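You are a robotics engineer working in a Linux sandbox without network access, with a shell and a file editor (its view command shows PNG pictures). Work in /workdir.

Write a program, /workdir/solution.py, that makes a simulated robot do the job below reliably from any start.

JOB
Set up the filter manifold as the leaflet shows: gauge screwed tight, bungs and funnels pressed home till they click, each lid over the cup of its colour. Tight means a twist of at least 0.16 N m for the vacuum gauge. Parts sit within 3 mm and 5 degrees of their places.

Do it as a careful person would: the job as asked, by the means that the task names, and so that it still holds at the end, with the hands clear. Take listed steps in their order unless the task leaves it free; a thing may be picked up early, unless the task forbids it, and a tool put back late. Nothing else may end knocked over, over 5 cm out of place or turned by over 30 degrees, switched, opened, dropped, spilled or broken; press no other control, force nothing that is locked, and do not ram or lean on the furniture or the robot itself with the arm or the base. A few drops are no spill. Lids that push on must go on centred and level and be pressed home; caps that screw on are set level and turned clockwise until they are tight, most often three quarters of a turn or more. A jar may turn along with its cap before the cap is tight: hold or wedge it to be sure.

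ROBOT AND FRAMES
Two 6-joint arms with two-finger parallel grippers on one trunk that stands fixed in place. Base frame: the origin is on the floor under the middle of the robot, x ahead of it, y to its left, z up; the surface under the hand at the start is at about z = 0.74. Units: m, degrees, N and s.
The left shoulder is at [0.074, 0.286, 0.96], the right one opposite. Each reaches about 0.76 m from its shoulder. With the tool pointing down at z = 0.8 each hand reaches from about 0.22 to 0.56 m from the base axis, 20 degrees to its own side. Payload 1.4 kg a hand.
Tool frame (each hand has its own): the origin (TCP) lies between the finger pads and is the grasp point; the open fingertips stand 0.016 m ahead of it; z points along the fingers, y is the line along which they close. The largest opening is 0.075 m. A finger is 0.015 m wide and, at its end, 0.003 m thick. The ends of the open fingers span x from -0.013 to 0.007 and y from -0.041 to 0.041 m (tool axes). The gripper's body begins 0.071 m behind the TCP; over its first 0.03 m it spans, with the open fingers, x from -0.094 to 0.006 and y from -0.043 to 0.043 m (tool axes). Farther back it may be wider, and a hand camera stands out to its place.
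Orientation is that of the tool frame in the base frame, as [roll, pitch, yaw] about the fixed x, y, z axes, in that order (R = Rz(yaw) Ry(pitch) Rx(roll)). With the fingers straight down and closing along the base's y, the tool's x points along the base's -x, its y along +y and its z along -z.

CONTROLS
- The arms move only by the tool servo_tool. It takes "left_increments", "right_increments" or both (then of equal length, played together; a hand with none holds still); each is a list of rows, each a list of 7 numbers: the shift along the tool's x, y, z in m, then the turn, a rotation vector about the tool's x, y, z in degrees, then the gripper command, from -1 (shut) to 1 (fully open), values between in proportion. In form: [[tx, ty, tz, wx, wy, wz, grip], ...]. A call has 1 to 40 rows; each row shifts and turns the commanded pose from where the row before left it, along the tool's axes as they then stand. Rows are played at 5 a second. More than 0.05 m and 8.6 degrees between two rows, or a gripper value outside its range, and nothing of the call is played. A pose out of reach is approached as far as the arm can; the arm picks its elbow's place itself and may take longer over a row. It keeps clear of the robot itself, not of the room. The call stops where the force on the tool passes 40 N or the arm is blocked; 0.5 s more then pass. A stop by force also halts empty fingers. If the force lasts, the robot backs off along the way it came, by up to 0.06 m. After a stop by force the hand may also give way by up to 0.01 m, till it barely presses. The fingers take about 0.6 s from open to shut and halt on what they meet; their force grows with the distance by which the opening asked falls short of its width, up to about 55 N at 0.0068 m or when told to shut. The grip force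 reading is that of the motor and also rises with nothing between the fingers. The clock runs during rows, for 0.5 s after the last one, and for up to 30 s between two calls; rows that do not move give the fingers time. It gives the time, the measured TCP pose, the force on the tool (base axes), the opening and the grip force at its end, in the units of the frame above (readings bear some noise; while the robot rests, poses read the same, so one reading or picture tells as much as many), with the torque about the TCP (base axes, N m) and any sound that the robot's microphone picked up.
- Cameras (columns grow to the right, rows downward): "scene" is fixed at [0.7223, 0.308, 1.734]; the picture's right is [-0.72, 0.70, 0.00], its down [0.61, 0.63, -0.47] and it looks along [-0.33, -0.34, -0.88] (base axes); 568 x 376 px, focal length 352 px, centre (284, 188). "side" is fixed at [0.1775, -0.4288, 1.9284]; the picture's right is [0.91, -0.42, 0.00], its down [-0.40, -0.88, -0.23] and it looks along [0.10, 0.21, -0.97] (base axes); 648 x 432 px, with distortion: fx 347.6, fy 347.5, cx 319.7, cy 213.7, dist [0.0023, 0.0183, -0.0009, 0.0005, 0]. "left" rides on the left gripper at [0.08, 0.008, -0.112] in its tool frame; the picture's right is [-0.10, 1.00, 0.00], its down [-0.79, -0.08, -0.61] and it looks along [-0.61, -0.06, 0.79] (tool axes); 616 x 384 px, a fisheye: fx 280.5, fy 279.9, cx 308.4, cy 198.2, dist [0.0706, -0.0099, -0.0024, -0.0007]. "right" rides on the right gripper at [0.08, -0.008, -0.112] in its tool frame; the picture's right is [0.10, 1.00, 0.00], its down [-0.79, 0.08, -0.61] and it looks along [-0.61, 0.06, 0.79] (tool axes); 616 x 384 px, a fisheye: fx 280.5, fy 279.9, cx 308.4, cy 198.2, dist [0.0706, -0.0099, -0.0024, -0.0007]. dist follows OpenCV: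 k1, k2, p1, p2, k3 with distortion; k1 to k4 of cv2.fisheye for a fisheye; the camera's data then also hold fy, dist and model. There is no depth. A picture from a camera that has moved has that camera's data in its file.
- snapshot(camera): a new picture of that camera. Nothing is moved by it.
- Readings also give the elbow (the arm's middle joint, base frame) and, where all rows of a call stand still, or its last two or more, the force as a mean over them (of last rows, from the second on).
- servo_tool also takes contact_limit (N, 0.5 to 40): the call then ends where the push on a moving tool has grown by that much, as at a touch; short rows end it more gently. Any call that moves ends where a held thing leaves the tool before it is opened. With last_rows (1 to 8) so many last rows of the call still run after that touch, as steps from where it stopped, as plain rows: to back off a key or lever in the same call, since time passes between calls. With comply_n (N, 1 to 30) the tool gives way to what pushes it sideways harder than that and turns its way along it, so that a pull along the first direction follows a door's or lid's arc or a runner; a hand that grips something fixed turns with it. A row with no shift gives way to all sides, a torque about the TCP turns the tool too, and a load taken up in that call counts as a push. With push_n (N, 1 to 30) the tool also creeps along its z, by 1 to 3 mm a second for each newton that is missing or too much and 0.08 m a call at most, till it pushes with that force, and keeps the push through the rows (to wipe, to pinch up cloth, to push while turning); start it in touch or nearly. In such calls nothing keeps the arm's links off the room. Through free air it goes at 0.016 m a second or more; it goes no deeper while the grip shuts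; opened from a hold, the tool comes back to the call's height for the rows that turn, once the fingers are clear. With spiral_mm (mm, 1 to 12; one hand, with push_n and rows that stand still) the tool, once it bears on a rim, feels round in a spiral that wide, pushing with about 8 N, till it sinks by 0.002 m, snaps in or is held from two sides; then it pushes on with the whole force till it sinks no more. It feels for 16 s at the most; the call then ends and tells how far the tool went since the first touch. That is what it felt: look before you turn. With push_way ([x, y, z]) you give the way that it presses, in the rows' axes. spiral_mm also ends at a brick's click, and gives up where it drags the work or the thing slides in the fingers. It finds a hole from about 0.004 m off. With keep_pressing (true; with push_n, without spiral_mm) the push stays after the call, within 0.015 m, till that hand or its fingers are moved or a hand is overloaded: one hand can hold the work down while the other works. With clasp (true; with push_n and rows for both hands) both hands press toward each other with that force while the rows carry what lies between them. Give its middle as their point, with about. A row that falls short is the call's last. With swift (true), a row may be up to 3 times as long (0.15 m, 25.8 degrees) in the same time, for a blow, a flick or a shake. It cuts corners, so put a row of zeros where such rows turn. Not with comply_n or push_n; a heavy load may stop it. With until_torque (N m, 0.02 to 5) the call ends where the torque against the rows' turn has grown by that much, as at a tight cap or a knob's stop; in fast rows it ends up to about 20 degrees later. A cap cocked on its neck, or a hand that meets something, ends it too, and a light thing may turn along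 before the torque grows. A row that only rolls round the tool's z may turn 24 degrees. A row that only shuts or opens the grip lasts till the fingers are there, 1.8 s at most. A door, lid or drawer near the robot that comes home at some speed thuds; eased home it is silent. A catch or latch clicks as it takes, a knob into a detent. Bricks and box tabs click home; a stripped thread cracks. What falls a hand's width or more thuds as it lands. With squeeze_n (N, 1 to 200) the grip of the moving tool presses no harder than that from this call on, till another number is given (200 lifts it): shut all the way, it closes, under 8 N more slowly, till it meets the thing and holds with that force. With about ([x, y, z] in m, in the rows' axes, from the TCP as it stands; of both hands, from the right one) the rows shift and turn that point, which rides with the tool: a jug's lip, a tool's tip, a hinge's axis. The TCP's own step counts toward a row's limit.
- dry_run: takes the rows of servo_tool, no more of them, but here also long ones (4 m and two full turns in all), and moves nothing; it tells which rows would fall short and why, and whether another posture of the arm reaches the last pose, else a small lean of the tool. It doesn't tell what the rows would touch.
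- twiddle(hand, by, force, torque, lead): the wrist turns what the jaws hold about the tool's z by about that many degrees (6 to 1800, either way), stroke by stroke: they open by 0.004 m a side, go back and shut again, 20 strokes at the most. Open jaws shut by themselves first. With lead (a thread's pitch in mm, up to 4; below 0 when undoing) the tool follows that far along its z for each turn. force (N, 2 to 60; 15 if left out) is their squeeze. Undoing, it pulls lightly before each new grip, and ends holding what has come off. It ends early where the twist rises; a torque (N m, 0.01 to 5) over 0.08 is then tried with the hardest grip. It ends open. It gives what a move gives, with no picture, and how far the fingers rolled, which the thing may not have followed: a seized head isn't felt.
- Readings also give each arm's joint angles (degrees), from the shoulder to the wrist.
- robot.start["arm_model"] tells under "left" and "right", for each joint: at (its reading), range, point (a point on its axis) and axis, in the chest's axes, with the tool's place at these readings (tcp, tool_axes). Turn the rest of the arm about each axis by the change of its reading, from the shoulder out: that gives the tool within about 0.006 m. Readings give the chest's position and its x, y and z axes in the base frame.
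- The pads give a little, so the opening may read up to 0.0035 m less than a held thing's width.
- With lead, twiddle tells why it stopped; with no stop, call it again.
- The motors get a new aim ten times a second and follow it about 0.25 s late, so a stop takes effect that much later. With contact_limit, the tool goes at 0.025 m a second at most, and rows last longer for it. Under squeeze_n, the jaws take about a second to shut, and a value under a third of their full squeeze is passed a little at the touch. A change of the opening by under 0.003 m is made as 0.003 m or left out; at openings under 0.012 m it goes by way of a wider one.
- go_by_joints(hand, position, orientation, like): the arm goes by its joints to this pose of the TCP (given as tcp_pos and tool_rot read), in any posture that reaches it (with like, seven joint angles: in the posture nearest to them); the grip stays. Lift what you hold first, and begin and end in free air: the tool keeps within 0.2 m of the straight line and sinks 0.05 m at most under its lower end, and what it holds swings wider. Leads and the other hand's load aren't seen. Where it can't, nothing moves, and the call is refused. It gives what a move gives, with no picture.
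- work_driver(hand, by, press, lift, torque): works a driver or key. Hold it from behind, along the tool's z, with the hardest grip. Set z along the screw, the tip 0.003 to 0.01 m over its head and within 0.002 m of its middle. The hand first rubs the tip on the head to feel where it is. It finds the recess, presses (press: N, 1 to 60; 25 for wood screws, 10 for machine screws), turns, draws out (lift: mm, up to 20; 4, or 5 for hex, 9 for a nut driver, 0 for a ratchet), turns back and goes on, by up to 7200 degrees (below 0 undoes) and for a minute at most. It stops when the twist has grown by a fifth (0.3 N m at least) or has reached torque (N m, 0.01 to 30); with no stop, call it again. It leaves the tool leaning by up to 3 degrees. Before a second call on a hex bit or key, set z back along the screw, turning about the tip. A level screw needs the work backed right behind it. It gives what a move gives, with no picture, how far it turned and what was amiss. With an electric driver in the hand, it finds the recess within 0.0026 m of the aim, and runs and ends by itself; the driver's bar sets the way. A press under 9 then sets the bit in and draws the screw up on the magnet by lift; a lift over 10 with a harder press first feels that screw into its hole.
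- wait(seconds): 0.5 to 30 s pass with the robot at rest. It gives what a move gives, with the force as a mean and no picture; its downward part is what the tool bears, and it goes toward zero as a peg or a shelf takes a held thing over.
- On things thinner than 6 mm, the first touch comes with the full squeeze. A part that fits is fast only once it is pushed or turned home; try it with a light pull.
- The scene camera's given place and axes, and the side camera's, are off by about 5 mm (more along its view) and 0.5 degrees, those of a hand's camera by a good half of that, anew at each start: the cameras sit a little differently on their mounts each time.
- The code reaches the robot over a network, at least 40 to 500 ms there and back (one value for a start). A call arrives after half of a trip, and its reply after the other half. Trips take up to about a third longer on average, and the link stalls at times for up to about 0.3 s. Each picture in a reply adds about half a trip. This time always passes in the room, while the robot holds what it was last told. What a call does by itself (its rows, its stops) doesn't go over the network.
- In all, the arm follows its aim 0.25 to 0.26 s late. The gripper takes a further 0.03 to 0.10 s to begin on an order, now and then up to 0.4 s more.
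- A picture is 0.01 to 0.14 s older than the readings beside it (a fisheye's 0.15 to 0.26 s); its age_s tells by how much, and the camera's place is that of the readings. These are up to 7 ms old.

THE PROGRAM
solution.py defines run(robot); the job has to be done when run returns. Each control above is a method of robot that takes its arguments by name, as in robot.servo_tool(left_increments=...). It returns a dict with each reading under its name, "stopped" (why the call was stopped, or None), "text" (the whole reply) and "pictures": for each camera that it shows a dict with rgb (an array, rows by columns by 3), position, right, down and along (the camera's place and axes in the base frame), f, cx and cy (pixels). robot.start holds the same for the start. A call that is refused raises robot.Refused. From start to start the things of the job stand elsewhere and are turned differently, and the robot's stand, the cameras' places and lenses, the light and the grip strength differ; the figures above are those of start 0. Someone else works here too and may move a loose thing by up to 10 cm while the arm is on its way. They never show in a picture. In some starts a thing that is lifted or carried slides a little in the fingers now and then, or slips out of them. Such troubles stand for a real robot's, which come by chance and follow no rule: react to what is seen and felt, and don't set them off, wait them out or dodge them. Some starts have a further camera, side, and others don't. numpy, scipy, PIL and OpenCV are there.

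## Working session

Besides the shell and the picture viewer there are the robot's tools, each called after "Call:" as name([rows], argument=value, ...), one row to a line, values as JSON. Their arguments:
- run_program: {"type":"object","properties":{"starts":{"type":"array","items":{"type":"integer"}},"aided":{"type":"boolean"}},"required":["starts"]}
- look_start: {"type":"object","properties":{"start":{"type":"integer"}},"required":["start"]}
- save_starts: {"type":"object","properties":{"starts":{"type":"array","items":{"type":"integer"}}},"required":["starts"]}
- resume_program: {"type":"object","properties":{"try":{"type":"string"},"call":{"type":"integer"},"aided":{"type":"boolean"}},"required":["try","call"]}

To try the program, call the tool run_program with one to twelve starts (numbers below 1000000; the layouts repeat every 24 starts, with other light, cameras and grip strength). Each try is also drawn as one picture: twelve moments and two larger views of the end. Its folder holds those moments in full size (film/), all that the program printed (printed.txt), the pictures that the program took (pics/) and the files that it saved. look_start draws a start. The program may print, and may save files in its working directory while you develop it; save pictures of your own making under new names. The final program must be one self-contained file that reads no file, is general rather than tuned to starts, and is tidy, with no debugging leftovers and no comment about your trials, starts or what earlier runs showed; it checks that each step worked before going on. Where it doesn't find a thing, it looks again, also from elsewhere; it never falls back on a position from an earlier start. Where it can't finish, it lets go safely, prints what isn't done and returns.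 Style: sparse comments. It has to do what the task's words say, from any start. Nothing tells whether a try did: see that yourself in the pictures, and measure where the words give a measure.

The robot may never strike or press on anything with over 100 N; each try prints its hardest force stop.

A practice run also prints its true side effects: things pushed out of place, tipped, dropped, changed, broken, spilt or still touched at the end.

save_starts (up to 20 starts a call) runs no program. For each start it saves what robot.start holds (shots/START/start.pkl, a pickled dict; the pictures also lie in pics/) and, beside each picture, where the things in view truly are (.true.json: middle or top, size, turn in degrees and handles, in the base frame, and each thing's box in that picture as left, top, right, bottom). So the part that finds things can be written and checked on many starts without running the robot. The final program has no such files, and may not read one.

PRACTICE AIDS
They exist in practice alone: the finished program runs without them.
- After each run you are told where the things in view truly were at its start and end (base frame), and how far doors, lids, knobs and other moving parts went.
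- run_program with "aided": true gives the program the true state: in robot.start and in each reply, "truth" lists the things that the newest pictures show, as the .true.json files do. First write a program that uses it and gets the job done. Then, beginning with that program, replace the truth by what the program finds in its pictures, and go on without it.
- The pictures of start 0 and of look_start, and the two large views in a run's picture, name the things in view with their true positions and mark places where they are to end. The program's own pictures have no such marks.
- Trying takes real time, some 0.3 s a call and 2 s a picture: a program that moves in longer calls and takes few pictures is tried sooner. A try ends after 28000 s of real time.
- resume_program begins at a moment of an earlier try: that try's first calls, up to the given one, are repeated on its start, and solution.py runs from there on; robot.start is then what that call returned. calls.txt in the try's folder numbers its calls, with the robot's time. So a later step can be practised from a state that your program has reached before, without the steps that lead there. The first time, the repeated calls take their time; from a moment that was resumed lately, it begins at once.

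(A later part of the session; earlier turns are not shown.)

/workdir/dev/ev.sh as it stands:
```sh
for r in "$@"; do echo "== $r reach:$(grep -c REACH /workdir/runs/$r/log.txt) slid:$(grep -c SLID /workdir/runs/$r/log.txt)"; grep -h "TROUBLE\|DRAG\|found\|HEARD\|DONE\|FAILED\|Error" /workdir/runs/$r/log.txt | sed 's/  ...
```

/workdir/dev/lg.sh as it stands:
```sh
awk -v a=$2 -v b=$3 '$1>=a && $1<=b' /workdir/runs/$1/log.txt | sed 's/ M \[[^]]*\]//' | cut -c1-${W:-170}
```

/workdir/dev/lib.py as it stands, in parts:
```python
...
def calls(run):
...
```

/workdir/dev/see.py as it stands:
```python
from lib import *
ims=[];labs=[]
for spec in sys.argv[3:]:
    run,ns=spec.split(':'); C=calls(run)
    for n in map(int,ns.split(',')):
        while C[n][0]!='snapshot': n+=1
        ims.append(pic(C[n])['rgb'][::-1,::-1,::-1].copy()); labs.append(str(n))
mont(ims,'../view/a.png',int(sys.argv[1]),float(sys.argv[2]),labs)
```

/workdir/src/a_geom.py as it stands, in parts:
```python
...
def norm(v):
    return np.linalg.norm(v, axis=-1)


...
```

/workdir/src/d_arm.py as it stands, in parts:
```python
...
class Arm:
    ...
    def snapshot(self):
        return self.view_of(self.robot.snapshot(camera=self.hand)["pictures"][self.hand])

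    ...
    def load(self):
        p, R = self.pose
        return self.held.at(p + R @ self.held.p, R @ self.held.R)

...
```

Call:
run_program(starts=[156,157,158,159,160,161,162,163,164,165,166,167])

```text
start 156: the program ran to its end; ended at 1352 s after 728 calls; force stops 0; side effects: none; picture: runs/042_start156/film.png
truly, at the start (base frame, m): vacuum manifold middle [0.54, -0.141, 0.78], turned -90.0 degrees; filter support middle [0.498, -0.478, 0.768], turned -117.0 degrees; porous disc middle [0.407, -0.166, 0.745], turned 113.0 degrees; red funnel lid middle [0.349, -0.018, 0.754], turned 28.0 degrees; filter support middle [0.575, -0.596, 0.768], turned 34.0 degrees; porous disc middle [0.496, -0.576, 0.745], turned -108.0 degrees; green funnel lid middle [0.331, 0.09, 0.754], turned 7.0 degrees; filter support middle [0.792, -0.478, 0.768], turned 92.0 degrees; porous disc middle [0.775, -0.406, 0.745], turned -63.0 degrees; blue funnel lid middle [0.59, 0.155, 0.754], turned 26.0 degrees; rubber bung middle [0.637, -0.138, 0.754], turned -114.0 degrees; filter funnel middle [0.688, 0.17, 0.768], turned 10.0 degrees; rubber bung middle [0.421, 0.083, 0.754], turned 56.0 degrees; filter funnel middle [0.562, 0.274, 0.768], turned -126.0 degrees; rubber bung middle [0.398, 0.174, 0.754], turned -74.0 degrees; filter funnel middle [0.373, 0.249, 0.768], turned -12.0 degrees
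truly, at the end (base frame, m): vacuum manifold middle [0.54, -0.141, 0.78], turned -90.0 degrees; filter support middle [0.54, -0.19, 0.836], turned -80.0 degrees; porous disc middle [0.54, -0.19, 0.864], turned 31.0 degrees; red funnel lid middle [0.539, -0.011, 0.938], turned 16.0 degrees; filter support middle [0.54, -0.01, 0.836], turned 107.0 degrees; porous disc middle [0.54, -0.011, 0.864], turned -35.0 degrees; green funnel lid middle [0.54, -0.1, 0.938], turned -29.0 degrees; filter support middle [0.54, -0.101, 0.836], turned 59.0 degrees; porous disc middle [0.54, -0.1, 0.864], turned -37.0 degrees; blue funnel lid middle [0.539, -0.19, 0.938], turned -21.0 degrees; rubber bung middle [0.54, -0.01, 0.818], turned -76.0 degrees; filter funnel middle [0.54, -0.01, 0.894], turned 85.0 degrees; rubber bung middle [0.54, -0.1, 0.818], turned 31.0 degrees; filter funnel middle [0.54, -0.101, 0.894], turned -170.0 degrees; rubber bung middle [0.54, -0.19, 0.818], turned -122.0 degrees; filter funnel middle [0.54, -0.19, 0.894], turned 26.0 degrees

start 157: the program ran to its end; ended at 1040 s after 671 calls; force stops 0; side effects: none; picture: runs/042_start157/film.png
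truly, at the start (base frame, m): vacuum manifold middle [0.438, -0.282, 0.78], turned -87.0 degrees; filter support middle [0.305, -0.773, 0.768], turned -43.0 degrees; porous disc middle [0.564, -0.417, 0.745], turned 44.0 degrees; red funnel lid middle [0.685, 0.068, 0.754], turned 138.0 degrees; filter support middle [0.508, -0.797, 0.768], turned -46.0 degrees; porous disc middle [0.313, -0.426, 0.745], turned -94.0 degrees; green funnel lid middle [0.257, -0.205, 0.754], turned -134.0 degrees; filter support middle [0.367, -0.559, 0.768], turned -71.0 degrees; porous disc middle [0.426, -0.695, 0.745], turned 10.0 degrees; blue funnel lid middle [0.253, 0.056, 0.754], turned 33.0 degrees; rubber bung middle [0.359, 0.087, 0.754], turned -44.0 degrees; filter funnel middle [0.283, -0.053, 0.768], turned -175.0 degrees; rubber bung middle [0.487, 0.101, 0.754], turned -25.0 degrees; filter funnel middle [0.566, -0.042, 0.768], turned -30.0 degrees; rubber bung middle [0.434, -0.027, 0.754], turned 102.0 degrees; filter funnel middle [0.287, 0.166, 0.768], turned 169.0 degrees
truly, at the end (base frame, m): vacuum manifold middle [0.438, -0.282, 0.78], turned -87.0 degrees; filter support middle [0.44, -0.332, 0.836], turned 16.0 degrees; porous disc middle [0.436, -0.242, 0.864], turned 30.0 degrees; red funnel lid middle [0.432, -0.152, 0.938], turned 115.0 degrees; filter support middle [0.432, -0.152, 0.836], turned 26.0 degrees; porous disc middle [0.432, -0.152, 0.864], turned -35.0 degrees; green funnel lid middle [0.436, -0.243, 0.938], turned 165.0 degrees; filter support middle [0.436, -0.242, 0.836], turned -22.0 degrees; porous disc middle [0.44, -0.332, 0.864], turned 61.0 degrees; blue funnel lid middle [0.44, -0.331, 0.938], turned -40.0 degrees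; rubber bung middle [0.44, -0.332, 0.818], turned -92.0 degrees; filter funnel middle [0.436, -0.242, 0.894], turned -177.0 degrees; rubber bung middle [0.432, -0.152, 0.818], turned -49.0 degrees; filter funnel middle [0.432, -0.152, 0.894], turned -73.0 degrees; rubber bung middle [0.436, -0.242, 0.818], turned 80.0 degrees; filter funnel middle [0.44, -0.332, 0.894], turned 45.0 degrees

start 158: the program ran to its end; ended at 924 s after 568 calls; force stops 0; side effects: none; picture: runs/042_start158/film.png
truly, at the start (base frame, m): vacuum manifold middle [0.441, -0.326, 0.78], turned -7.0 degrees; filter support middle [0.332, -0.476, 0.768], turned -89.0 degrees; porous disc middle [0.332, -0.616, 0.745], turned -122.0 degrees; red funnel lid middle [0.419, -0.05, 0.754], turned -171.0 degrees; filter support middle [0.435, -0.5, 0.768], turned -98.0 degrees; porous disc middle [0.645, -0.572, 0.745], turned -25.0 degrees; green funnel lid middle [0.501, 0.14, 0.754], turned 113.0 degrees; filter support middle [0.345, -0.717, 0.768], turned -23.0 degrees; porous disc middle [0.403, -0.637, 0.745], turned -161.0 degrees; blue funnel lid middle [0.578, -0.002, 0.754], turned 12.0 degrees; rubber bung middle [0.575, -0.117, 0.754], turned -27.0 degrees; filter funnel middle [0.292, -0.121, 0.768], turned -105.0 degrees; rubber bung middle [0.617, 0.082, 0.754], turned -143.0 degrees; filter funnel middle [0.294, 0.051, 0.768], turned -162.0 degrees; rubber bung middle [0.571, -0.197, 0.754], turned -109.0 degrees; filter funnel middle [0.419, -0.182, 0.768], turned 98.0 degrees
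truly, at the end (base frame, m): vacuum manifold middle [0.441, -0.326, 0.78], turned -7.0 degrees; filter support middle [0.311, -0.311, 0.836], turned -64.0 degrees; porous disc middle [0.311, -0.31, 0.864], turned -87.0 degrees; red funnel lid middle [0.311, -0.311, 0.938], turned 165.0 degrees; filter support middle [0.401, -0.321, 0.836], turned -74.0 degrees; porous disc middle [0.401, -0.321, 0.864], turned 25.0 degrees; green funnel lid middle [0.401, -0.322, 0.938], turned 65.0 degrees; filter support middle [0.49, -0.331, 0.836], turned 37.0 degrees; porous disc middle [0.491, -0.331, 0.864], turned -112.0 degrees; blue funnel lid middle [0.49, -0.332, 0.938], turned -23.0 degrees; rubber bung middle [0.49, -0.332, 0.818], turned -163.0 degrees; filter funnel middle [0.49, -0.331, 0.894], turned -96.0 degrees; rubber bung middle [0.401, -0.321, 0.818], turned -173.0 degrees; filter funnel middle [0.311, -0.311, 0.894], turned 101.0 degrees; rubber bung middle [0.311, -0.31, 0.818], turned -61.0 degrees; filter funnel middle [0.401, -0.321, 0.894], turned -97.0 degrees

start 159: the program ran to its end; ended at 1118 s after 612 calls; force stops 1, the hardest at 334 N; side effects: none; picture: runs/042_start159/film.png
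truly, at the start (base frame, m): vacuum manifold middle [0.502, -0.333, 0.78], turned -90.0 degrees; filter support middle [0.601, -0.587, 0.768], turned -109.0 degrees; porous disc middle [0.421, -0.593, 0.745], turned -21.0 degrees; red funnel lid middle [0.686, -0.056, 0.754], turned 125.0 degrees; filter support middle [0.333, -0.833, 0.768], turned 12.0 degrees; porous disc middle [0.302, -0.541, 0.745], turned -78.0 degrees; green funnel lid middle [0.344, -0.365, 0.754], turned -106.0 degrees; filter support middle [0.433, -0.862, 0.768], turned 116.0 degrees; porous disc middle [0.399, -0.695, 0.745], turned -62.0 degrees; blue funnel lid middle [0.627, -0.181, 0.754], turned 118.0 degrees; rubber bung middle [0.366, -0.202, 0.754], turned 15.0 degrees; filter funnel middle [0.414, -0.072, 0.768], turned -21.0 degrees; rubber bung middle [0.521, 0.003, 0.754], turned 172.0 degrees; filter funnel middle [0.463, 0.129, 0.768], turned 5.0 degrees; rubber bung middle [0.29, -0.013, 0.754], turned -144.0 degrees; filter funnel middle [0.313, 0.101, 0.768], turned -94.0 degrees
truly, at the end (base frame, m): vacuum manifold middle [0.502, -0.333, 0.78], turned -90.0 degrees; filter support middle [0.503, -0.383, 0.836], turned -97.0 degrees; porous disc middle [0.503, -0.293, 0.864], turned 17.0 degrees; red funnel lid middle [0.503, -0.203, 0.938], turned 124.0 degrees; filter support middle [0.502, -0.293, 0.836], turned 102.0 degrees; porous disc middle [0.502, -0.203, 0.864], turned -15.0 degrees; green funnel lid middle [0.502, -0.293, 0.938], turned -94.0 degrees; filter support middle [0.502, -0.202, 0.836], turned -171.0 degrees; porous disc middle [0.503, -0.383, 0.864], turned -27.0 degrees; blue funnel lid middle [0.503, -0.382, 0.938], turned 143.0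 degrees; rubber bung middle [0.502, -0.382, 0.818], turned -9.0 degrees; filter funnel middle [0.502, -0.293, 0.894], turned 96.0 degrees; rubber bung middle [0.502, -0.202, 0.818], turned 147.0 degrees; filter funnel middle [0.502, -0.202, 0.894], turned 115.0 degrees; rubber bung middle [0.502, -0.292, 0.818], turned 166.0 degrees; filter funnel middle [0.503, -0.383, 0.894], turned -167.0 degrees

start 160: the program ran to its end; ended at 907 s after 606 calls; force stops 0; side effects: none; picture: runs/042_start160/film.png
truly, at the start (base frame, m): vacuum manifold middle [0.459, -0.245, 0.78], turned -90.0 degrees; filter support middle [0.314, -0.351, 0.768], turned -35.0 degrees; porous disc middle [0.579, -0.412, 0.745], turned -137.0 degrees; red funnel lid middle [0.248, -0.138, 0.754], turned 115.0 degrees; filter support middle [0.409, -0.742, 0.768], turned 143.0 degrees; porous disc middle [0.598, -0.209, 0.745], turned -46.0 degrees; green funnel lid middle [0.564, 0.01, 0.754], turned 122.0 degrees; filter support middle [0.615, -0.574, 0.768], turned 52.0 degrees; porous disc middle [0.367, -0.445, 0.745], turned 0.0 degrees; blue funnel lid middle [0.467, 0.11, 0.754], turned -114.0 degrees; rubber bung middle [0.354, 0.058, 0.754], turned 107.0 degrees; filter funnel middle [0.436, 0.001, 0.768], turned 66.0 degrees; rubber bung middle [0.584, 0.128, 0.754], turned 40.0 degrees; filter funnel middle [0.256, 0.056, 0.768], turned -164.0 degrees; rubber bung middle [0.264, 0.157, 0.754], turned 159.0 degrees; filter funnel middle [0.494, 0.212, 0.768], turned -116.0 degrees
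truly, at the end (base frame, m): vacuum manifold middle [0.458, -0.245, 0.78], turned -91.0 degrees; filter support middle [0.458, -0.294, 0.836], turned -23.0 degrees; porous disc middle [0.46, -0.114, 0.864], turned -126.0 degrees; red funnel lid middle [0.46, -0.115, 0.938], turned 55.0 degrees; filter support middle [0.459, -0.204, 0.836], turned -169.0 degrees; porous disc middle [0.459, -0.204, 0.864], turned 59.0 degrees; green funnel lid middle [0.458, -0.205, 0.938], turned 120.0 degrees; filter support middle [0.46, -0.114, 0.836], turned 100.0 degrees; porous disc middle [0.458, -0.295, 0.864], turned 24.0 degrees; blue funnel lid middle [0.457, -0.294, 0.938], turned -165.0 degrees; rubber bung middle [0.458, -0.294, 0.818], turned 58.0 degrees; filter funnel middle [0.459, -0.204, 0.894], turned -74.0 degrees; rubber bung middle [0.46, -0.114, 0.818], turned 2.0 degrees; filter funnel middle [0.46, -0.114, 0.894], turned -155.0 degrees; rubber bung middle [0.459, -0.204, 0.818], turned 99.0 degrees; filter funnel middle [0.458, -0.294, 0.894], turned 109.0 degrees

start 161: the program ran to its end; ended at 1009 s after 638 calls; force stops 0; side effects: none; picture: runs/042_start161/film.png
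truly, at the start (base frame, m): vacuum manifold middle [0.469, -0.118, 0.78], turned -90.0 degrees; filter support middle [0.469, -0.54, 0.768], turned 81.0 degrees; porous disc middle [0.716, -0.479, 0.745], turned 119.0 degrees; red funnel lid middle [0.404, 0.21, 0.754], turned -89.0 degrees; filter support middle [0.58, -0.093, 0.768], turned 41.0 degrees; porous disc middle [0.362, -0.505, 0.745], turned 123.0 degrees; green funnel lid middle [0.351, -0.078, 0.754], turned 40.0 degrees; filter support middle [0.45, -0.406, 0.768], turned -121.0 degrees; porous disc middle [0.721, -0.347, 0.745], turned 26.0 degrees; blue funnel lid middle [0.672, 0.276, 0.754], turned 19.0 degrees; rubber bung middle [0.389, 0.125, 0.754], turned 146.0 degrees; filter funnel middle [0.581, 0.058, 0.768], turned -77.0 degrees; rubber bung middle [0.328, 0.2, 0.754], turned -74.0 degrees; filter funnel middle [0.571, 0.173, 0.768], turned 66.0 degrees; rubber bung middle [0.309, 0.288, 0.754], turned -158.0 degrees; filter funnel middle [0.521, 0.296, 0.768], turned -142.0 degrees
truly, at the end (base frame, m): vacuum manifold middle [0.469, -0.118, 0.78], turned -90.0 degrees; filter support middle [0.469, -0.078, 0.836], turned 65.0 degrees; porous disc middle [0.469, -0.078, 0.864], turned 160.0 degrees; red funnel lid middle [0.469, 0.012, 0.938], turned -113.0 degrees; filter support middle [0.469, 0.012, 0.836], turned 52.0 degrees; porous disc middle [0.47, -0.168, 0.864], turned -179.0 degrees; green funnel lid middle [0.469, -0.078, 0.938], turned 51.0 degrees; filter support middle [0.469, -0.168, 0.836], turned -86.0 degrees; porous disc middle [0.469, 0.012, 0.864], turned 84.0 degrees; blue funnel lid middle [0.47, -0.168, 0.938], turned -31.0 degrees; rubber bung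 middle [0.469, -0.078, 0.818], turned -154.0 degrees; filter funnel middle [0.469, 0.012, 0.894], turned 71.0 degrees; rubber bung middle [0.469, 0.012, 0.818], turned -100.0 degrees; filter funnel middle [0.469, -0.168, 0.894], turned 133.0 degrees; rubber bung middle [0.469, -0.168, 0.818], turned 142.0 degrees; filter funnel middle [0.469, -0.078, 0.894], turned 180.0 degrees

start 162: the program ran to its end; ended at 1069 s after 625 calls; force stops 0; side effects: none; picture: runs/042_start162/film.png
truly, at the start (base frame, m): vacuum manifold middle [0.496, -0.193, 0.78], turned -91.0 degrees; filter support middle [0.732, -0.614, 0.768], turned -27.0 degrees; porous disc middle [0.435, -0.432, 0.745], turned 152.0 degrees; red funnel lid middle [0.425, 0.163, 0.754], turned -110.0 degrees; filter support middle [0.64, -0.702, 0.768], turned -136.0 degrees; porous disc middle [0.319, -0.253, 0.745], turned 16.0 degrees; green funnel lid middle [0.353, -0.111, 0.754], turned -143.0 degrees; filter support middle [0.455, -0.52, 0.768], turned 91.0 degrees; porous disc middle [0.645, -0.595, 0.745], turned -130.0 degrees; blue funnel lid middle [0.632, 0.144, 0.754], turned -68.0 degrees; rubber bung middle [0.59, -0.171, 0.754], turned -172.0 degrees; filter funnel middle [0.355, 0.023, 0.768], turned 153.0 degrees; rubber bung middle [0.277, -0.191, 0.754], turned -7.0 degrees; filter funnel middle [0.451, 0.038, 0.768], turned -75.0 degrees; rubber bung middle [0.54, 0.155, 0.754], turned -146.0 degrees; filter funnel middle [0.693, 0.25, 0.768], turned -46.0 degrees
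truly, at the end (base frame, m): vacuum manifold middle [0.496, -0.193, 0.78], turned -91.0 degrees; filter support middle [0.497, -0.152, 0.836], turned 16.0 degrees; porous disc middle [0.495, -0.242, 0.864], turned -174.0 degrees; red funnel lid middle [0.497, -0.063, 0.938], turned -134.0 degrees; filter support middle [0.498, -0.063, 0.836], turned -86.0 degrees; porous disc middle [0.497, -0.152, 0.864], turned 30.0 degrees; green funnel lid middle [0.496, -0.152, 0.938], turned -155.0 degrees; filter support middle [0.495, -0.243, 0.836], turned 126.0 degrees; porous disc middle [0.498, -0.063, 0.864], turned -92.0 degrees; blue funnel lid middle [0.495, -0.243, 0.938], turned -126.0 degrees; rubber bung middle [0.498, -0.063, 0.818], turned -161.0 degrees; filter funnel middle [0.495, -0.243, 0.894], turned 156.0 degrees; rubber bung middle [0.496, -0.153, 0.818], turned -44.0 degrees; filter funnel middle [0.497, -0.152, 0.894], turned 62.0 degrees; rubber bung middle [0.495, -0.243, 0.818], turned -150.0 degrees; filter funnel middle [0.498, -0.063, 0.894], turned -145.0 degrees

start 163: the program ran to its end; ended at 967 s after 581 calls; force stops 0; side effects: none; picture: runs/042_start163/film.png
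truly, at the start (base frame, m): vacuum manifold middle [0.449, -0.242, 0.78], turned -35.0 degrees; filter support middle [0.443, -0.466, 0.768], turned 79.0 degrees; porous disc middle [0.295, -0.435, 0.745], turned 15.0 degrees; red funnel lid middle [0.287, -0.014, 0.754], turned -92.0 degrees; filter support middle [0.607, -0.612, 0.768], turned 145.0 degrees; porous disc middle [0.633, -0.61, 0.745], turned -123.0 degrees; green funnel lid middle [0.514, 0.079, 0.754], turned -178.0 degrees; filter support middle [0.739, -0.511, 0.768], turned 106.0 degrees; porous disc middle [0.514, -0.745, 0.745], turned -110.0 degrees; blue funnel lid middle [0.394, -0.048, 0.754], turned -89.0 degrees; rubber bung middle [0.529, -0.047, 0.754], turned 124.0 degrees; filter funnel middle [0.359, 0.1, 0.768], turned 144.0 degrees; rubber bung middle [0.494, 0.189, 0.754], turned 133.0 degrees; filter funnel middle [0.675, 0.183, 0.768], turned -120.0 degrees; rubber bung middle [0.271, 0.198, 0.754], turned -16.0 degrees; filter funnel middle [0.572, 0.174, 0.777], turned -103.0 degrees
truly, at the end (base frame, m): vacuum manifold middle [0.449, -0.242, 0.78], turned -35.0 degrees; filter support middle [0.343, -0.168, 0.836], turned 126.0 degrees; porous disc middle [0.49, -0.27, 0.864], turned 50.0 degrees; red funnel lid middle [0.343, -0.169, 0.938], turned -115.0 degrees; filter support middle [0.49, -0.271, 0.836], turned 170.0 degrees; porous disc middle [0.416, -0.219, 0.864], turned -97.0 degrees; green funnel lid middle [0.416, -0.219, 0.938], turned 158.0 degrees; filter support middle [0.416, -0.219, 0.836], turned 153.0 degrees; porous disc middle [0.343, -0.167, 0.864], turned -39.0 degrees; blue funnel lid middle [0.489, -0.27, 0.938], turned -109.0 degrees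; rubber bung middle [0.49, -0.271, 0.818], turned 103.0 degrees; filter funnel middle [0.49, -0.271, 0.894], turned -97.0 degrees; rubber bung middle [0.343, -0.167, 0.818], turned 85.0 degrees; filter funnel middle [0.416, -0.219, 0.894], turned -44.0 degrees; rubber bung middle [0.416, -0.219, 0.818], turned -71.0 degrees; filter funnel middle [0.343, -0.168, 0.894], turned -151.0 degrees

start 164: the program ran to its end; ended at 908 s after 626 calls; force stops 0; side effects: none; picture: runs/042_start164/film.png
truly, at the start (base frame, m): vacuum manifold middle [0.44, -0.241, 0.78], turned -90.0 degrees; filter support middle [0.566, -0.202, 0.768], turned -72.0 degrees; porous disc middle [0.654, -0.589, 0.745], turned -46.0 degrees; red funnel lid middle [0.556, 0.12, 0.754], turned -19.0 degrees; filter support middle [0.3, -0.277, 0.768], turned -31.0 degrees; porous disc middle [0.548, -0.401, 0.745], turned -59.0 degrees; green funnel lid middle [0.247, -0.066, 0.754], turned 103.0 degrees; filter support middle [0.307, -0.603, 0.768], turned -14.0 degrees; porous disc middle [0.667, -0.505, 0.745], turned 8.0 degrees; blue funnel lid middle [0.668, 0.126, 0.754], turned -16.0 degrees; rubber bung middle [0.216, 0.025, 0.754], turned 34.0 degrees; filter funnel middle [0.267, -0.163, 0.768], turned -104.0 degrees; rubber bung middle [0.332, 0.038, 0.754], turned -148.0 degrees; filter funnel middle [0.419, 0.031, 0.768], turned 163.0 degrees; rubber bung middle [0.281, 0.108, 0.754], turned -37.0 degrees; filter funnel middle [0.449, 0.243, 0.768], turned -150.0 degrees
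truly, at the end (base frame, m): vacuum manifold middle [0.44, -0.241, 0.78], turned -90.0 degrees; filter support middle [0.44, -0.11, 0.836], turned -64.0 degrees; porous disc middle [0.44, -0.29, 0.864], turned 14.0 degrees; red funnel lid middle [0.439, -0.11, 0.938], turned -43.0 degrees; filter support middle [0.44, -0.2, 0.836], turned -55.0 degrees; porous disc middle [0.439, -0.2, 0.864], turned -11.0 degrees; green funnel lid middle [0.439, -0.201, 0.938], turned 30.0 degrees; filter support middle [0.44, -0.29, 0.836], turned 34.0 degrees; porous disc middle [0.44, -0.11, 0.864], turned 69.0 degrees; blue funnel lid middle [0.439, -0.29, 0.938], turned -124.0 degrees; rubber bung middle [0.44, -0.29, 0.818], turned -38.0 degrees; filter funnel middle [0.44, -0.29, 0.894], turned -179.0 degrees; rubber bung middle [0.44, -0.11, 0.818], turned 163.0 degrees; filter funnel middle [0.44, -0.2, 0.894], turned -180.0 degrees; rubber bung middle [0.44, -0.2, 0.818], turned -85.0 degrees; filter funnel middle [0.44, -0.11, 0.894], turned 131.0 degrees

start 165: the program ran to its end; ended at 1088 s after 700 calls; force stops 0; side effects: none; picture: runs/042_start165/film.png
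truly, at the start (base frame, m): vacuum manifold middle [0.479, -0.242, 0.78], turned -91.0 degrees; filter support middle [0.469, -0.477, 0.768], turned -54.0 degrees; porous disc middle [0.31, -0.37, 0.745], turned -116.0 degrees; red funnel lid middle [0.328, -0.043, 0.754], turned -104.0 degrees; filter support middle [0.595, -0.479, 0.758], turned -119.0 degrees; porous disc middle [0.481, -0.6, 0.745], turned -24.0 degrees; green funnel lid middle [0.584, -0.062, 0.754], turned -179.0 degrees; filter support middle [0.599, -0.726, 0.768], turned -96.0 degrees; porous disc middle [0.306, -0.51, 0.745], turned 152.0 degrees; blue funnel lid middle [0.413, 0.078, 0.754], turned 63.0 degrees; rubber bung middle [0.362, -0.294, 0.754], turned -145.0 degrees; filter funnel middle [0.604, -0.277, 0.768], turned -50.0 degrees; rubber bung middle [0.268, 0.135, 0.754], turned 22.0 degrees; filter funnel middle [0.583, 0.111, 0.768], turned -107.0 degrees; rubber bung middle [0.417, 0.217, 0.754], turned -129.0 degrees; filter funnel middle [0.503, 0.221, 0.768], turned -3.0 degrees
truly, at the end (base frame, m): vacuum manifold middle [0.479, -0.242, 0.78], turned -91.0 degrees; filter support middle [0.479, -0.202, 0.836], turned -20.0 degrees; porous disc middle [0.481, -0.111, 0.864], turned -60.0 degrees; red funnel lid middle [0.48, -0.112, 0.938], turned -128.0 degrees; filter support middle [0.478, -0.291, 0.836], turned -124.0 degrees; porous disc middle [0.479, -0.202, 0.864], turned 59.0 degrees; green funnel lid middle [0.478, -0.202, 0.938], turned -155.0 degrees; filter support middle [0.48, -0.112, 0.836], turned -35.0 degrees; porous disc middle [0.479, -0.291, 0.864], turned -171.0 degrees; blue funnel lid middle [0.478, -0.291, 0.938], turned 63.0 degrees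; rubber bung middle [0.479, -0.202, 0.818], turned -146.0 degrees; filter funnel middle [0.478, -0.291, 0.894], turned -139.0 degrees; rubber bung middle [0.478, -0.292, 0.818], turned -39.0 degrees; filter funnel middle [0.48, -0.112, 0.894], turned 83.0 degrees; rubber bung middle [0.48, -0.112, 0.818], turned -168.0 degrees; filter funnel middle [0.479, -0.202, 0.894], turned -60.0 degrees

start 166: the program ran to its end; ended at 924 s after 636 calls; force stops 0; side effects: none; picture: runs/042_start166/film.png
truly, at the start (base frame, m): vacuum manifold middle [0.49, -0.291, 0.78], turned -90.0 degrees; filter support middle [0.278, -0.381, 0.768], turned 127.0 degrees; porous disc middle [0.731, -0.606, 0.745], turned 77.0 degrees; red funnel lid middle [0.284, 0.179, 0.754], turned -178.0 degrees; filter support middle [0.597, -0.573, 0.758], turned 87.0 degrees; porous disc middle [0.611, -0.418, 0.745], turned 167.0 degrees; green funnel lid middle [0.436, 0.032, 0.754], turned 14.0 degrees; filter support middle [0.291, -0.473, 0.768], turned 164.0 degrees; porous disc middle [0.35, -0.658, 0.745], turned -27.0 degrees; blue funnel lid middle [0.298, -0.113, 0.754], turned -77.0 degrees; rubber bung middle [0.609, -0.252, 0.754], turned 91.0 degrees; filter funnel middle [0.322, 0.093, 0.768], turned 3.0 degrees; rubber bung middle [0.304, -0.246, 0.754], turned 155.0 degrees; filter funnel middle [0.386, -0.112, 0.768], turned 91.0 degrees; rubber bung middle [0.388, 0.165, 0.754], turned 175.0 degrees; filter funnel middle [0.639, 0.0, 0.768], turned 5.0 degrees
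truly, at the end (base frame, m): vacuum manifold middle [0.49, -0.291, 0.78], turned -90.0 degrees; filter support middle [0.49, -0.161, 0.836], turned -161.0 degrees; porous disc middle [0.49, -0.16, 0.864], turned 102.0 degrees; red funnel lid middle [0.49, -0.161, 0.938], turned 135.0 degrees; filter support middle [0.49, -0.34, 0.836], turned 99.0 degrees; porous disc middle [0.49, -0.25, 0.864], turned 132.0 degrees; green funnel lid middle [0.489, -0.251, 0.938], turned -21.0 degrees; filter support middle [0.49, -0.251, 0.836], turned -148.0 degrees; blue funnel lid middle [0.49, -0.34, 0.938], turned -125.0 degrees; rubber bung middle [0.49, -0.16, 0.818], turned 104.0 degrees; filter funnel middle [0.49, -0.161, 0.894], turned 121.0 degrees; rubber bung middle [0.49, -0.25, 0.818], turned 155.0 degrees; filter funnel middle [0.49, -0.34, 0.894], turned -110.0 degrees; rubber bung middle [0.49, -0.34, 0.818], turned 128.0 degrees; filter funnel middle [0.49, -0.251, 0.894], turned 109.0 degrees; vacuum gauge middle [0.49, -0.415, 0.816], turned 67.0 degrees

start 167: the program ran to its end; ended at 1198 s after 652 calls; force stops 0; side effects: none; picture: runs/042_start167/film.png
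truly, at the start (base frame, m): vacuum manifold middle [0.434, -0.208, 0.78], turned 0.0 degrees; filter support middle [0.344, -0.42, 0.768], turned 98.0 degrees; porous disc middle [0.614, -0.625, 0.745], turned 76.0 degrees; red funnel lid middle [0.549, -0.084, 0.754], turned 158.0 degrees; filter support middle [0.317, -0.507, 0.768], turned 117.0 degrees; porous disc middle [0.49, -0.724, 0.745], turned -147.0 degrees; green funnel lid middle [0.339, 0.02, 0.754], turned 104.0 degrees; filter support middle [0.701, -0.513, 0.768], turned 30.0 degrees; porous disc middle [0.421, -0.311, 0.745], turned -15.0 degrees; blue funnel lid middle [0.632, 0.203, 0.754], turned -58.0 degrees; rubber bung middle [0.724, 0.126, 0.754], turned 42.0 degrees; filter funnel middle [0.438, 0.077, 0.768], turned -1.0 degrees; rubber bung middle [0.325, 0.116, 0.754], turned 60.0 degrees; filter funnel middle [0.543, 0.03, 0.768], turned 35.0 degrees; rubber bung middle [0.435, -0.039, 0.754], turned -82.0 degrees; filter funnel middle [0.504, 0.189, 0.768], turned 136.0 degrees
truly, at the end (base frame, m): vacuum manifold middle [0.434, -0.208, 0.78], turned 0.0 degrees; filter support middle [0.304, -0.208, 0.836], turned 145.0 degrees; porous disc middle [0.484, -0.207, 0.864], turned 114.0 degrees; red funnel lid middle [0.303, -0.209, 0.938], turned 159.0 degrees; filter support middle [0.394, -0.208, 0.836], turned 165.0 degrees; porous disc middle [0.394, -0.208, 0.864], turned -87.0 degrees; green funnel lid middle [0.393, -0.208, 0.938], turned 68.0 degrees; filter support middle [0.484, -0.208, 0.836], turned 67.0 degrees; porous disc middle [0.303, -0.208, 0.864], turned 8.0 degrees; blue funnel lid middle [0.484, -0.208, 0.938], turned -119.0 degrees; rubber bung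 middle [0.484, -0.208, 0.818], turned -3.0 degrees; filter funnel middle [0.394, -0.208, 0.894], turned -73.0 degrees; rubber bung middle [0.304, -0.208, 0.818], turned -13.0 degrees; filter funnel middle [0.304, -0.208, 0.894], turned 97.0 degrees; rubber bung middle [0.394, -0.208, 0.818], turned -106.0 degrees; filter funnel middle [0.484, -0.208, 0.894], turned 96.0 degrees
```

```bash
cd /workdir/dev; N=14 sh ev.sh $(cd ../runs; ls -d 042*) | cut -c1-230
```

```text
== 042_start156 reach:0 slid:0
429 813 DRAG  disc at 770.7 -407.3 745.0 tilt 0 -45.2 6.8 0.0
443 843  found  disc at 734.8 -398.8 745.0 tilt 0 {}
443 843 DRAG  disc at 734.8 -398.8 745.0 tilt 0 -49.5 7.2 -0.0
457 874  found  disc at 696.3 -394.5 745.0 tilt 0 {}
728 1352 DONE cpu 76 []
== 042_start157 reach:0 slid:5
502 771 TROUBLE  6 (right hand): the held thing left the tool
518 808  found  funnel at 275.1 160.0 777.5 tilt 180 {}
530 831 TROUBLE a funnel has swung round in the fingers
552 864  found  funnel at 357.0 -3.7 767.7 tilt 90 {}
671 1040 DONE cpu 99 []
== 042_start158 reach:0 slid:1
568 924 DONE cpu 66 []
== 042_start159 reach:1 slid:1
350 671 TROUBLE  2 (right hand): the force on the tool passed its limit at 334 N (the readings are from after 
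612 1118 DONE cpu 67 []
== 042_start160 reach:0 slid:2
237 407 TROUBLE  6 (right hand): the held thing left the tool
243 414  found  support at 401.5 -745.9 768.0 tilt 0 {}
439 676 TROUBLE  5 (left hand): the held thing left the tool
444 685  found  funnel at 484.2 207.2 767.7 tilt 90 {}
606 906 DONE cpu 84 []
== 042_start161 reach:0 slid:3
238 396 TROUBLE a support is not where it was
244 405  found  support at 464.9 -607.1 768.0 tilt 180 {}
293 495  found  support at 299.5 26.8 767.0 tilt 90 {}
383 629 DRAG  disc at 723.4 -477.6 745.0 tilt 0 -48.3 12.9 -0.0
400 655  found  disc at 684.4 -468.2 745.0 tilt 0 {}
400 655 DRAG  disc at 684.4 -468.2 745.0 tilt 0 -48.3 13.0 -0.0
414 679  found  disc at 646.3 -462.3 745.0 tilt 0 {}
638 1009 DONE cpu 94 []
== 042_start162 reach:0 slid:2
625 1068 DONE cpu 68 []
== 042_start163 reach:0 slid:4
303 532  found  disc at 634.5 -608.6 745.0 tilt 0 {}
581 967 DONE cpu 83 []
== 042_start164 reach:1 slid:3
626 908 DONE cpu 75 []
== 042_start165 reach:0 slid:4
286 489 TROUBLE  6 (right hand): the held thing left the tool
294 513  found  support at 287.6 122.6 768.0 tilt 180 {}
347 604  found  support at 269.8 104.0 759.5 tilt 58 {}
700 1088 DONE cpu 112 []
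== 042_start166 reach:0 slid:4
369 564 DRAG  disc at 731.1 -608.7 745.0 tilt 0 -42.8 19.7 0.0
384 591  found  disc at 698.1 -591.0 745.0 tilt 0 {}
384 591 DRAG  disc at 698.1 -591.0 745.0 tilt 0 -72.8 33.2 -0.0
398 616  found  disc at 636.9 -565.1 745.0 tilt 0 {}
636 924 DONE cpu 88 []
== 042_start167 reach:0 slid:4
652 1198 DONE cpu 64 []
```

```bash
cd /workdir/dev; W=330 sh lg.sh 042_start159 325 372; python - <<'E'
import pickle
f=open('/workdir/runs/042_start159/calls.pkl','rb'); C=[]
try:
    while 1: C.append(pickle.load(f))
except EOFError: pass
import numpy as np
np.set_printoptions(precision=4,suppress=True,linewidth=200)
for i in range(343,354):
    n,k,r=C[i]
    print(i,n,{a:(np.array(b) if 'incre' in a else b) for a,b in k.items()} if i in(349,350,351) else '')
    if 'time' in r: print('   ',r['time'],r['right_tcp_pos'],r['right_tool_rot'],r['right_ft_force'],r['right_joint angles'],r['stopped'])
print(C[350][2]['text'])
E
```

```text
325 629   inspect ('disc', 2) True 0.0 0.0 0.0 tilt 0.0 q 0.80 true 
329 637   withdraw p 504.9 -387.0 882.9 F [1.7, -0.8, 0.5] gap 39.4 
332 640   inspect ('disc', 2) True 0.0 0.0 0.0 tilt 0.1 q 0.82 true 
332 640 CARRY right  disc at 420.4 -597.7 745.0 tilt 0 pitch 0 roll -3 cost 0.0 -> ('disc', 1) pitch 0 roll 0 cost 0.3 grip (40, 1.5, 7, 0, 0) cpu 42
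334 645   refit disc 1.0 1.0 -0.3 q 0.75
336 648   refit disc -0.1 0.4 -0.4 q 0.75
340 654   refit disc -0.5 -1.5 0.1 q 0.66
341 657   shut p 421.3 -596.8 756.6 F [1.0, -0.8, 2.0] gap 38.9 
345 663   sight 0.2 -0.2 1.5 q 0.76 
347 666   sight -0.3 -0.4 1.5 q 0.77 
349 670   press 3.5 p 503.3 -297.2 881.1 F [5.3, 0.1, 0.4] gap 38.9  above 4.2
350 671 TROUBLE stopped in row 2 (right hand): the force on the tool passed its limit at 334 N (the readings are from after the stop); the commanded pose is now the measured one p 445.1 -305.2 916.2 F [4.8, -0.6, 0.3] gap 38.0 
352 674   REACH far as the arm can: row 1 (row 1: joint 4 at its end (1 is at the shoulder); short by 0.013 m and 4.0 degrees) [ 0. 49. 52. 89. 91.  4.]
356 682   press 2.5 p 290.1 -137.1 763.5 F [0.4, -0.6, 1.3] gap 37.4  above -113.5
357 683   press 2.5 p 290.4 -137.3 762.5 F [-0.7, -0.4, 5.1] gap 37.4  above -114.5
359 687 CARRY right  disc at 290.6 -136.8 745.0 tilt 0 pitch 0 roll -1 cost 0.0 -> ('disc', 1) pitch 0 roll 0 cost 0.3 grip (40, 1.5, 7, 0, 0) cpu 44
361 688   refit disc 9.0 6.5 1.0 q 0.70
363 691   refit disc 0.5 0.5 -0.2 q 0.74
365 694   refit disc -0.2 -0.4 -0.1 q 0.54
366 697   shut p 299.4 -130.7 756.9 F [0.2, 0.1, 1.2] gap 38.9 
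370 703   sight -2.2 1.6 0.3 q 0.77 
372 705   sight -0.3 0.5 1.1 q 0.78 
343 servo_tool 
    659.4 [0.4242, -0.596, 0.8259] [-179.7, 0.6, 139.8] [-1.8, 2.0, -1.9] [-39.1, 64.7, 0.0, 40.5, 74.3, 90.3, 1.1] None
344 servo_tool 
    662.9 [0.5033, -0.2917, 0.909] [179.3, 0.4, 176.1] [7.9, -0.2, 0.8] [0.4, 55.0, 0.0, 40.0, 84.6, 89.3, 4.3] None
345 snapshot 
346 servo_tool 
    665.5 [0.5037, -0.2939, 0.893] [179.3, 0.5, 175.8] [8.5, 1.1, 0.7] [0.1, 54.0, 0.0, 45.5, 79.9, 89.3, 4.3] None
347 snapshot 
348 servo_tool 
    667.9 [0.5029, -0.2933, 0.885] [179.4, 0.4, 175.9] [-0.7, 0.0, -1.4] [0.2, 53.7, 0.0, 47.9, 77.9, 89.4, 4.3] None
349 servo_tool {'right_increments': array([[ 0.,  0.,  0.,  0.,  0.,  0., -1.],
       [ 0.,  0.,  0.,  0.,  0.,  0., -1.],
       [ 0.,  0.,  0.,  0.,  0.,  0., -1.],
       [ 0.,  0.,  0.,  0.,  0.,  0., -1.]]), 'push_n': 3.5, 'push_way': [0.006981260297961551, -0.010471528926253536, 0.9999208014070906]}
    669.6 [0.5038, -0.2933, 0.8805] [179.3, 0.6, 175.9] [5.3, 0.1, 0.4] [0.2, 53.7, 0.0, 49.0, 76.6, 89.4, 4.3] None
350 servo_tool {'right_increments': array([[ 0.,  0.,  0.,  0.,  0.,  0., -1.],
       [ 0.,  0.,  0.,  0.,  0.,  0., -1.],
       [ 0.,  0.,  0.,  0.,  0.,  0., -1.],
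       [ 0.,  0.,  0.,  0.,  0.,  0., -1.]]), 'push_n': 3.5, 'push_way': [0.010471784116245792, -0.012216330969339637, 0.9998705431179932]}
    670.9 [0.4453, -0.3013, 0.9155] [-177.9, -10.4, 176.4] [4.8, -0.6, 0.3] [0.0, 49.3, 0.0, 51.7, 89.5, 91.4, 3.6] stopped in row 2 (right hand): the force on the tool passed its limit at 334 N (the readings are from after the stop); the commanded pose is now the measured one
351 servo_tool {'right_increments': array([[ 0.,  0.,  0.,  0.,  0.,  0., -1.],
       [ 0.,  0.,  0.,  0.,  0.,  0., -1.]])}
    672.3 [0.4463, -0.3011, 0.9153] [-178.0, -10.1, 176.4] [5.4, 0.1, 1.1] [0.0, 49.3, 0.0, 51.7, 89.1, 91.4, 3.6] None
352 servo_tool 
    673.6 [0.4463, -0.3011, 0.9153] [-178.0, -10.1, 176.4] [4.3, -1.1, 0.6] [0.0, 49.3, 0.0, 51.7, 89.1, 91.4, 3.6] None
353 servo_tool 
    676.6 [0.2923, -0.1294, 0.8312] [178.0, -0.1, -148.7] [2.5, 2.7, -1.6] [34.6, 21.9, 0.0, 113.9, 44.2, 88.0, 3.3] None
time: 670.9
left_tcp_pos: [0.237, 0.5019, 1.0196]
left_tool_rot: [-179.9, 14.0, -131.2]
left_ft_force: [0.0, -0.6, 0.1]
left_mean force: [0.33, -0.17, 1.17]
left_moment: [0.0, 0.01, 0.02]
left_finger_gap: 0.0751
left_grasp_force: 0.2
left_joint angles: [-48.8, -3.5, 0.0, 98.1, 71.4, 89.9, 0.0]
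left_elbow: [0.0632, 0.3031, 1.224]
right_tcp_pos: [0.4453, -0.3013, 0.9155]
right_tool_rot: [-177.9, -10.4, 176.4]
right_ft_force: [4.8, -0.6, 0.3]
right_mean force: [-0.55, -2.17, 5.76]
right_moment: [0.01, 0.01, 0.0]
right_finger_gap: 0.038
right_grasp_force: 19.6
right_joint angles: [0.0, 49.3, 0.0, 51.7, 89.5, 91.4, 3.6]
right_elbow: [0.28, -0.3, 1.1322]
right joints allow a turn about the tool's z of: [0.0, 0.0]
chest position: [0.0, -0.0, 0.9602]
chest axes: [[1.0, 0.0, 0.0], [0.0, 1.0, 0.0], [0.0, 0.0, 1.0]]
stops so far: 1, the hardest at 334 N
stopped in row 2 (right hand): the force on the tool passed its limit at 334 N (the readings are from after the stop); the commanded pose is now the measured one
```

```bash
cd /workdir; sed -n 345,353p runs/042_start159/calls.txt | cut -c1-200; cat > solution.py <<'E'
import numpy as np
def run(robot):
    r=robot.start
    def show(r): print(r.get('time'),r.get('right_tcp_pos'),r.get('right_tool_rot'),r.get('right_ft_force'),r.get('right_finger_gap'),r.get('stopped'),r.get('heard'))
    def truth():
        t=robot.snapshot(camera='right').get('truth') or []
        for x in t:
            if abs(x['centre'][0]-.503)<.03 and abs(x['centre'][1]+.293)<.03: print('   ',x['name'],x['centre'],x.get('tilt'),x.get('yaw'))
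    show(r)
    r=robot.servo_tool(right_increments=[[0,0,0,0,0,0,-1.]]*4,push_n=3.5,push_way=[0.010471784116245792, -0.012216330969339637, 0.9998705431179932]); show(r)
    truth()
    for i in range(3):
        if r['stopped']: break
        r=robot.servo_tool(right_increments=[[0,0,0,0,0,0,-1.]]*4,push_n=3.5,push_way=[0.010471784116245792, -0.012216330969339637, 0.9998705431179932]); show(r)
    truth()
E
cd dev; python see.py 2 1 042_start159:347,354
```

```text
345 663.4 s snapshot
346 665.5 s servo_tool
347 666.0 s snapshot
348 667.9 s servo_tool
349 669.6 s servo_tool
350 670.9 s servo_tool
351 672.3 s servo_tool
352 673.6 s servo_tool
353 676.6 s servo_tool
```

Call:
resume_program(try="042_start159", call=349, aided=true)

```text
start 159: the program ran to its end; ended at 673 s after 3 calls; force stops 1, the hardest at 334 N; side effects: fm disc0 is still touched; picture: runs/043_start159/film.png
truly, at the start (base frame, m): vacuum manifold middle [0.502, -0.333, 0.78], turned -90.0 degrees; filter support middle [0.601, -0.587, 0.768], turned -109.0 degrees; porous disc middle [0.421, -0.593, 0.745], turned -21.0 degrees; red funnel lid middle [0.686, -0.056, 0.754], turned 125.0 degrees; filter support middle [0.333, -0.833, 0.768], turned 12.0 degrees; porous disc middle [0.302, -0.541, 0.745], turned -78.0 degrees; green funnel lid middle [0.344, -0.365, 0.754], turned -106.0 degrees; filter support middle [0.433, -0.862, 0.768], turned 116.0 degrees; porous disc middle [0.399, -0.695, 0.745], turned -62.0 degrees; blue funnel lid middle [0.627, -0.181, 0.754], turned 118.0 degrees; rubber bung middle [0.366, -0.202, 0.754], turned 15.0 degrees; filter funnel middle [0.414, -0.072, 0.768], turned -21.0 degrees; rubber bung middle [0.521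, 0.003, 0.754], turned 172.0 degrees; filter funnel middle [0.463, 0.129, 0.768], turned 5.0 degrees; rubber bung middle [0.29, -0.013, 0.754], turned -144.0 degrees; filter funnel middle [0.313, 0.101, 0.768], turned -94.0 degrees
truly, at the end (base frame, m): vacuum manifold middle [0.502, -0.333, 0.78], turned -90.0 degrees; filter support middle [0.503, -0.382, 0.836], turned -97.0 degrees; porous disc middle [0.454, -0.302, 0.896], turned 19.0 degrees; red funnel lid middle [0.686, -0.056, 0.754], turned 125.0 degrees; filter support middle [0.502, -0.293, 0.836], turned 101.0 degrees; porous disc middle [0.302, -0.541, 0.745], turned -78.0 degrees; green funnel lid middle [0.344, -0.365, 0.754], turned -106.0 degrees; filter support middle [0.502, -0.202, 0.836], turned -172.0 degrees; porous disc middle [0.502, -0.382, 0.864], turned -26.0 degrees; blue funnel lid middle [0.627, -0.181, 0.754], turned 118.0 degrees; rubber bung middle [0.502, -0.382, 0.818], turned -9.0 degrees; filter funnel middle [0.414, -0.072, 0.768], turned -21.0 degrees; rubber bung middle [0.502, -0.202, 0.818], turned 147.0 degrees; filter funnel middle [0.463, 0.129, 0.768], turned 5.0 degrees; rubber bung middle [0.502, -0.292, 0.818], turned 166.0 degrees; filter funnel middle [0.313, 0.101, 0.768], turned -94.0 degrees
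669.6 [0.504, -0.2935, 0.8805] [179.3, 0.6, 175.9] [5.5, -0.5, 1.2] 0.0389 None None
670.9 [0.4452, -0.3013, 0.9156] [-177.9, -10.4, 176.4] [4.7, -0.3, 1.2] 0.038 stopped in row 2 (right hand): the force on the tool passed its limit at 334 N (the readings are from after the stop); the commanded pose is now the measured one None
    filter support [0.502, -0.293, 0.836] 0 101.0
    rubber bung [0.502, -0.292, 0.818] 0 166.0
    filter support [0.502, -0.293, 0.836] 0 101.0
    rubber bung [0.502, -0.292, 0.818] 0 166.0
```

View /workdir/view/a.png

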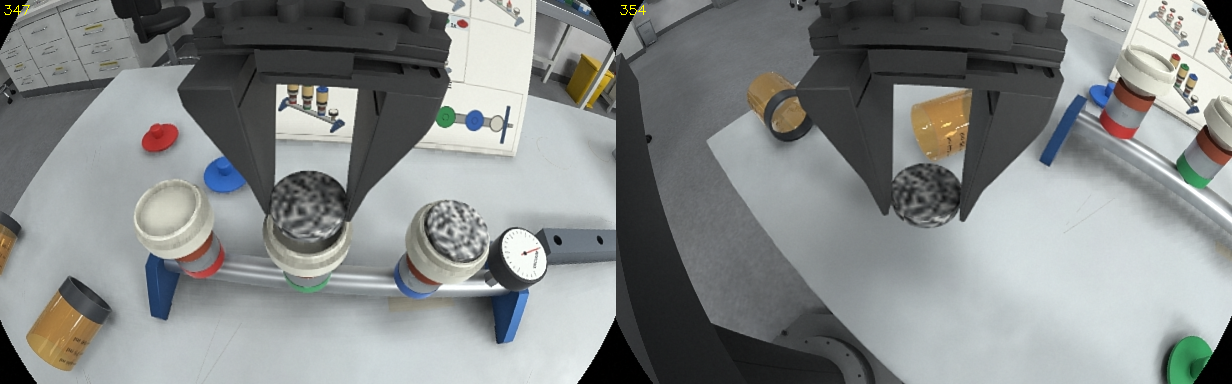

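```bash
cd /workdir; cat > solution.py <<'E'
import numpy as np
from scipy.spatial.transform import Rotation
def run(robot):
    S={'r':robot.start}; rng=np.random.default_rng(1)
    P=lambda: np.array(S['r']['right_tcp_pos']); Rm=lambda: Rotation.from_euler('xyz',S['r']['right_tool_rot'],degrees=True)
    p0,R0=P(),Rm()
    out=open('touch.txt','w')
    def go(p):
        for _ in range(4):
            d=p-P()
            w=np.degrees((Rm().inv()*R0).as_rotvec())
            if np.linalg.norm(d)<.0006 and np.linalg.norm(w)<1: break
            n=int(max(np.linalg.norm(d)/.01,np.linalg.norm(w)/4))+1
            k=max(.7,1-.001/np.linalg.norm(d))
            S['r']=robot.servo_tool(right_increments=[[*map(float,Rm().inv().apply(d*k/n)),*map(float,w/n),-1.]]*n+[[0,0,0,0,0,0,-1.]])
    kicks=0
    for i in range(150):
        go(p0+[*rng.normal(0,.0005,2),.0045]); zs=[]; h=9
        while P()[2]<h-.002 and len(zs)<5:
            h=P()[2]
            S['r']=robot.servo_tool(right_increments=[[0,0,0,0,0,0,-1.]]*4,push_n=3.5,push_way=(-Rm().as_matrix()[2]).tolist()); zs.append(round(1e3*P()[2],1))
        print(i,((P()-p0)*1e3).round(1),zs,S['r']['right_ft_force'],S['r']['right_finger_gap'],S['r']['stopped'],file=out,flush=True)
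        if S['r']['stopped']: print(i,S['r']['stopped']); break
E
```

```text
(no output)
```

Call:
resume_program(try="042_start159", call=349, aided=true)

```text
start 159: the program ran to its end; ended at 1983 s after 880 calls; force stops 0; side effects: fm disc0 is still touched; fm support1 is still touched; picture: runs/044_start159/film.png
truly, at the start (base frame, m): vacuum manifold middle [0.502, -0.333, 0.78], turned -90.0 degrees; filter support middle [0.601, -0.587, 0.768], turned -109.0 degrees; porous disc middle [0.421, -0.593, 0.745], turned -21.0 degrees; red funnel lid middle [0.686, -0.056, 0.754], turned 125.0 degrees; filter support middle [0.333, -0.833, 0.768], turned 12.0 degrees; porous disc middle [0.302, -0.541, 0.745], turned -78.0 degrees; green funnel lid middle [0.344, -0.365, 0.754], turned -106.0 degrees; filter support middle [0.433, -0.862, 0.768], turned 116.0 degrees; porous disc middle [0.399, -0.695, 0.745], turned -62.0 degrees; blue funnel lid middle [0.627, -0.181, 0.754], turned 118.0 degrees; rubber bung middle [0.366, -0.202, 0.754], turned 15.0 degrees; filter funnel middle [0.414, -0.072, 0.768], turned -21.0 degrees; rubber bung middle [0.521, 0.003, 0.754], turned 172.0 degrees; filter funnel middle [0.463, 0.129, 0.768], turned 5.0 degrees; rubber bung middle [0.29, -0.013, 0.754], turned -144.0 degrees; filter funnel middle [0.313, 0.101, 0.768], turned -94.0 degrees
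truly, at the end (base frame, m): vacuum manifold middle [0.502, -0.333, 0.78], turned -90.0 degrees; filter support middle [0.503, -0.382, 0.836], turned -97.0 degrees; porous disc middle [0.503, -0.293, 0.868], turned 12.0 degrees; red funnel lid middle [0.686, -0.056, 0.754], turned 125.0 degrees; filter support middle [0.502, -0.293, 0.836], turned 81.0 degrees; porous disc middle [0.302, -0.541, 0.745], turned -78.0 degrees; green funnel lid middle [0.344, -0.365, 0.754], turned -106.0 degrees; filter support middle [0.502, -0.202, 0.836], turned -172.0 degrees; porous disc middle [0.502, -0.382, 0.864], turned -26.0 degrees; blue funnel lid middle [0.627, -0.181, 0.754], turned 118.0 degrees; rubber bung middle [0.502, -0.382, 0.818], turned -9.0 degrees; filter funnel middle [0.414, -0.072, 0.768], turned -21.0 degrees; rubber bung middle [0.502, -0.202, 0.818], turned 147.0 degrees; filter funnel middle [0.463, 0.129, 0.768], turned 5.0 degrees; filter funnel middle [0.313, 0.101, 0.768], turned -94.0 degrees; vacuum gauge middle [0.502, -0.457, 0.816], turned -30.0 degrees
```

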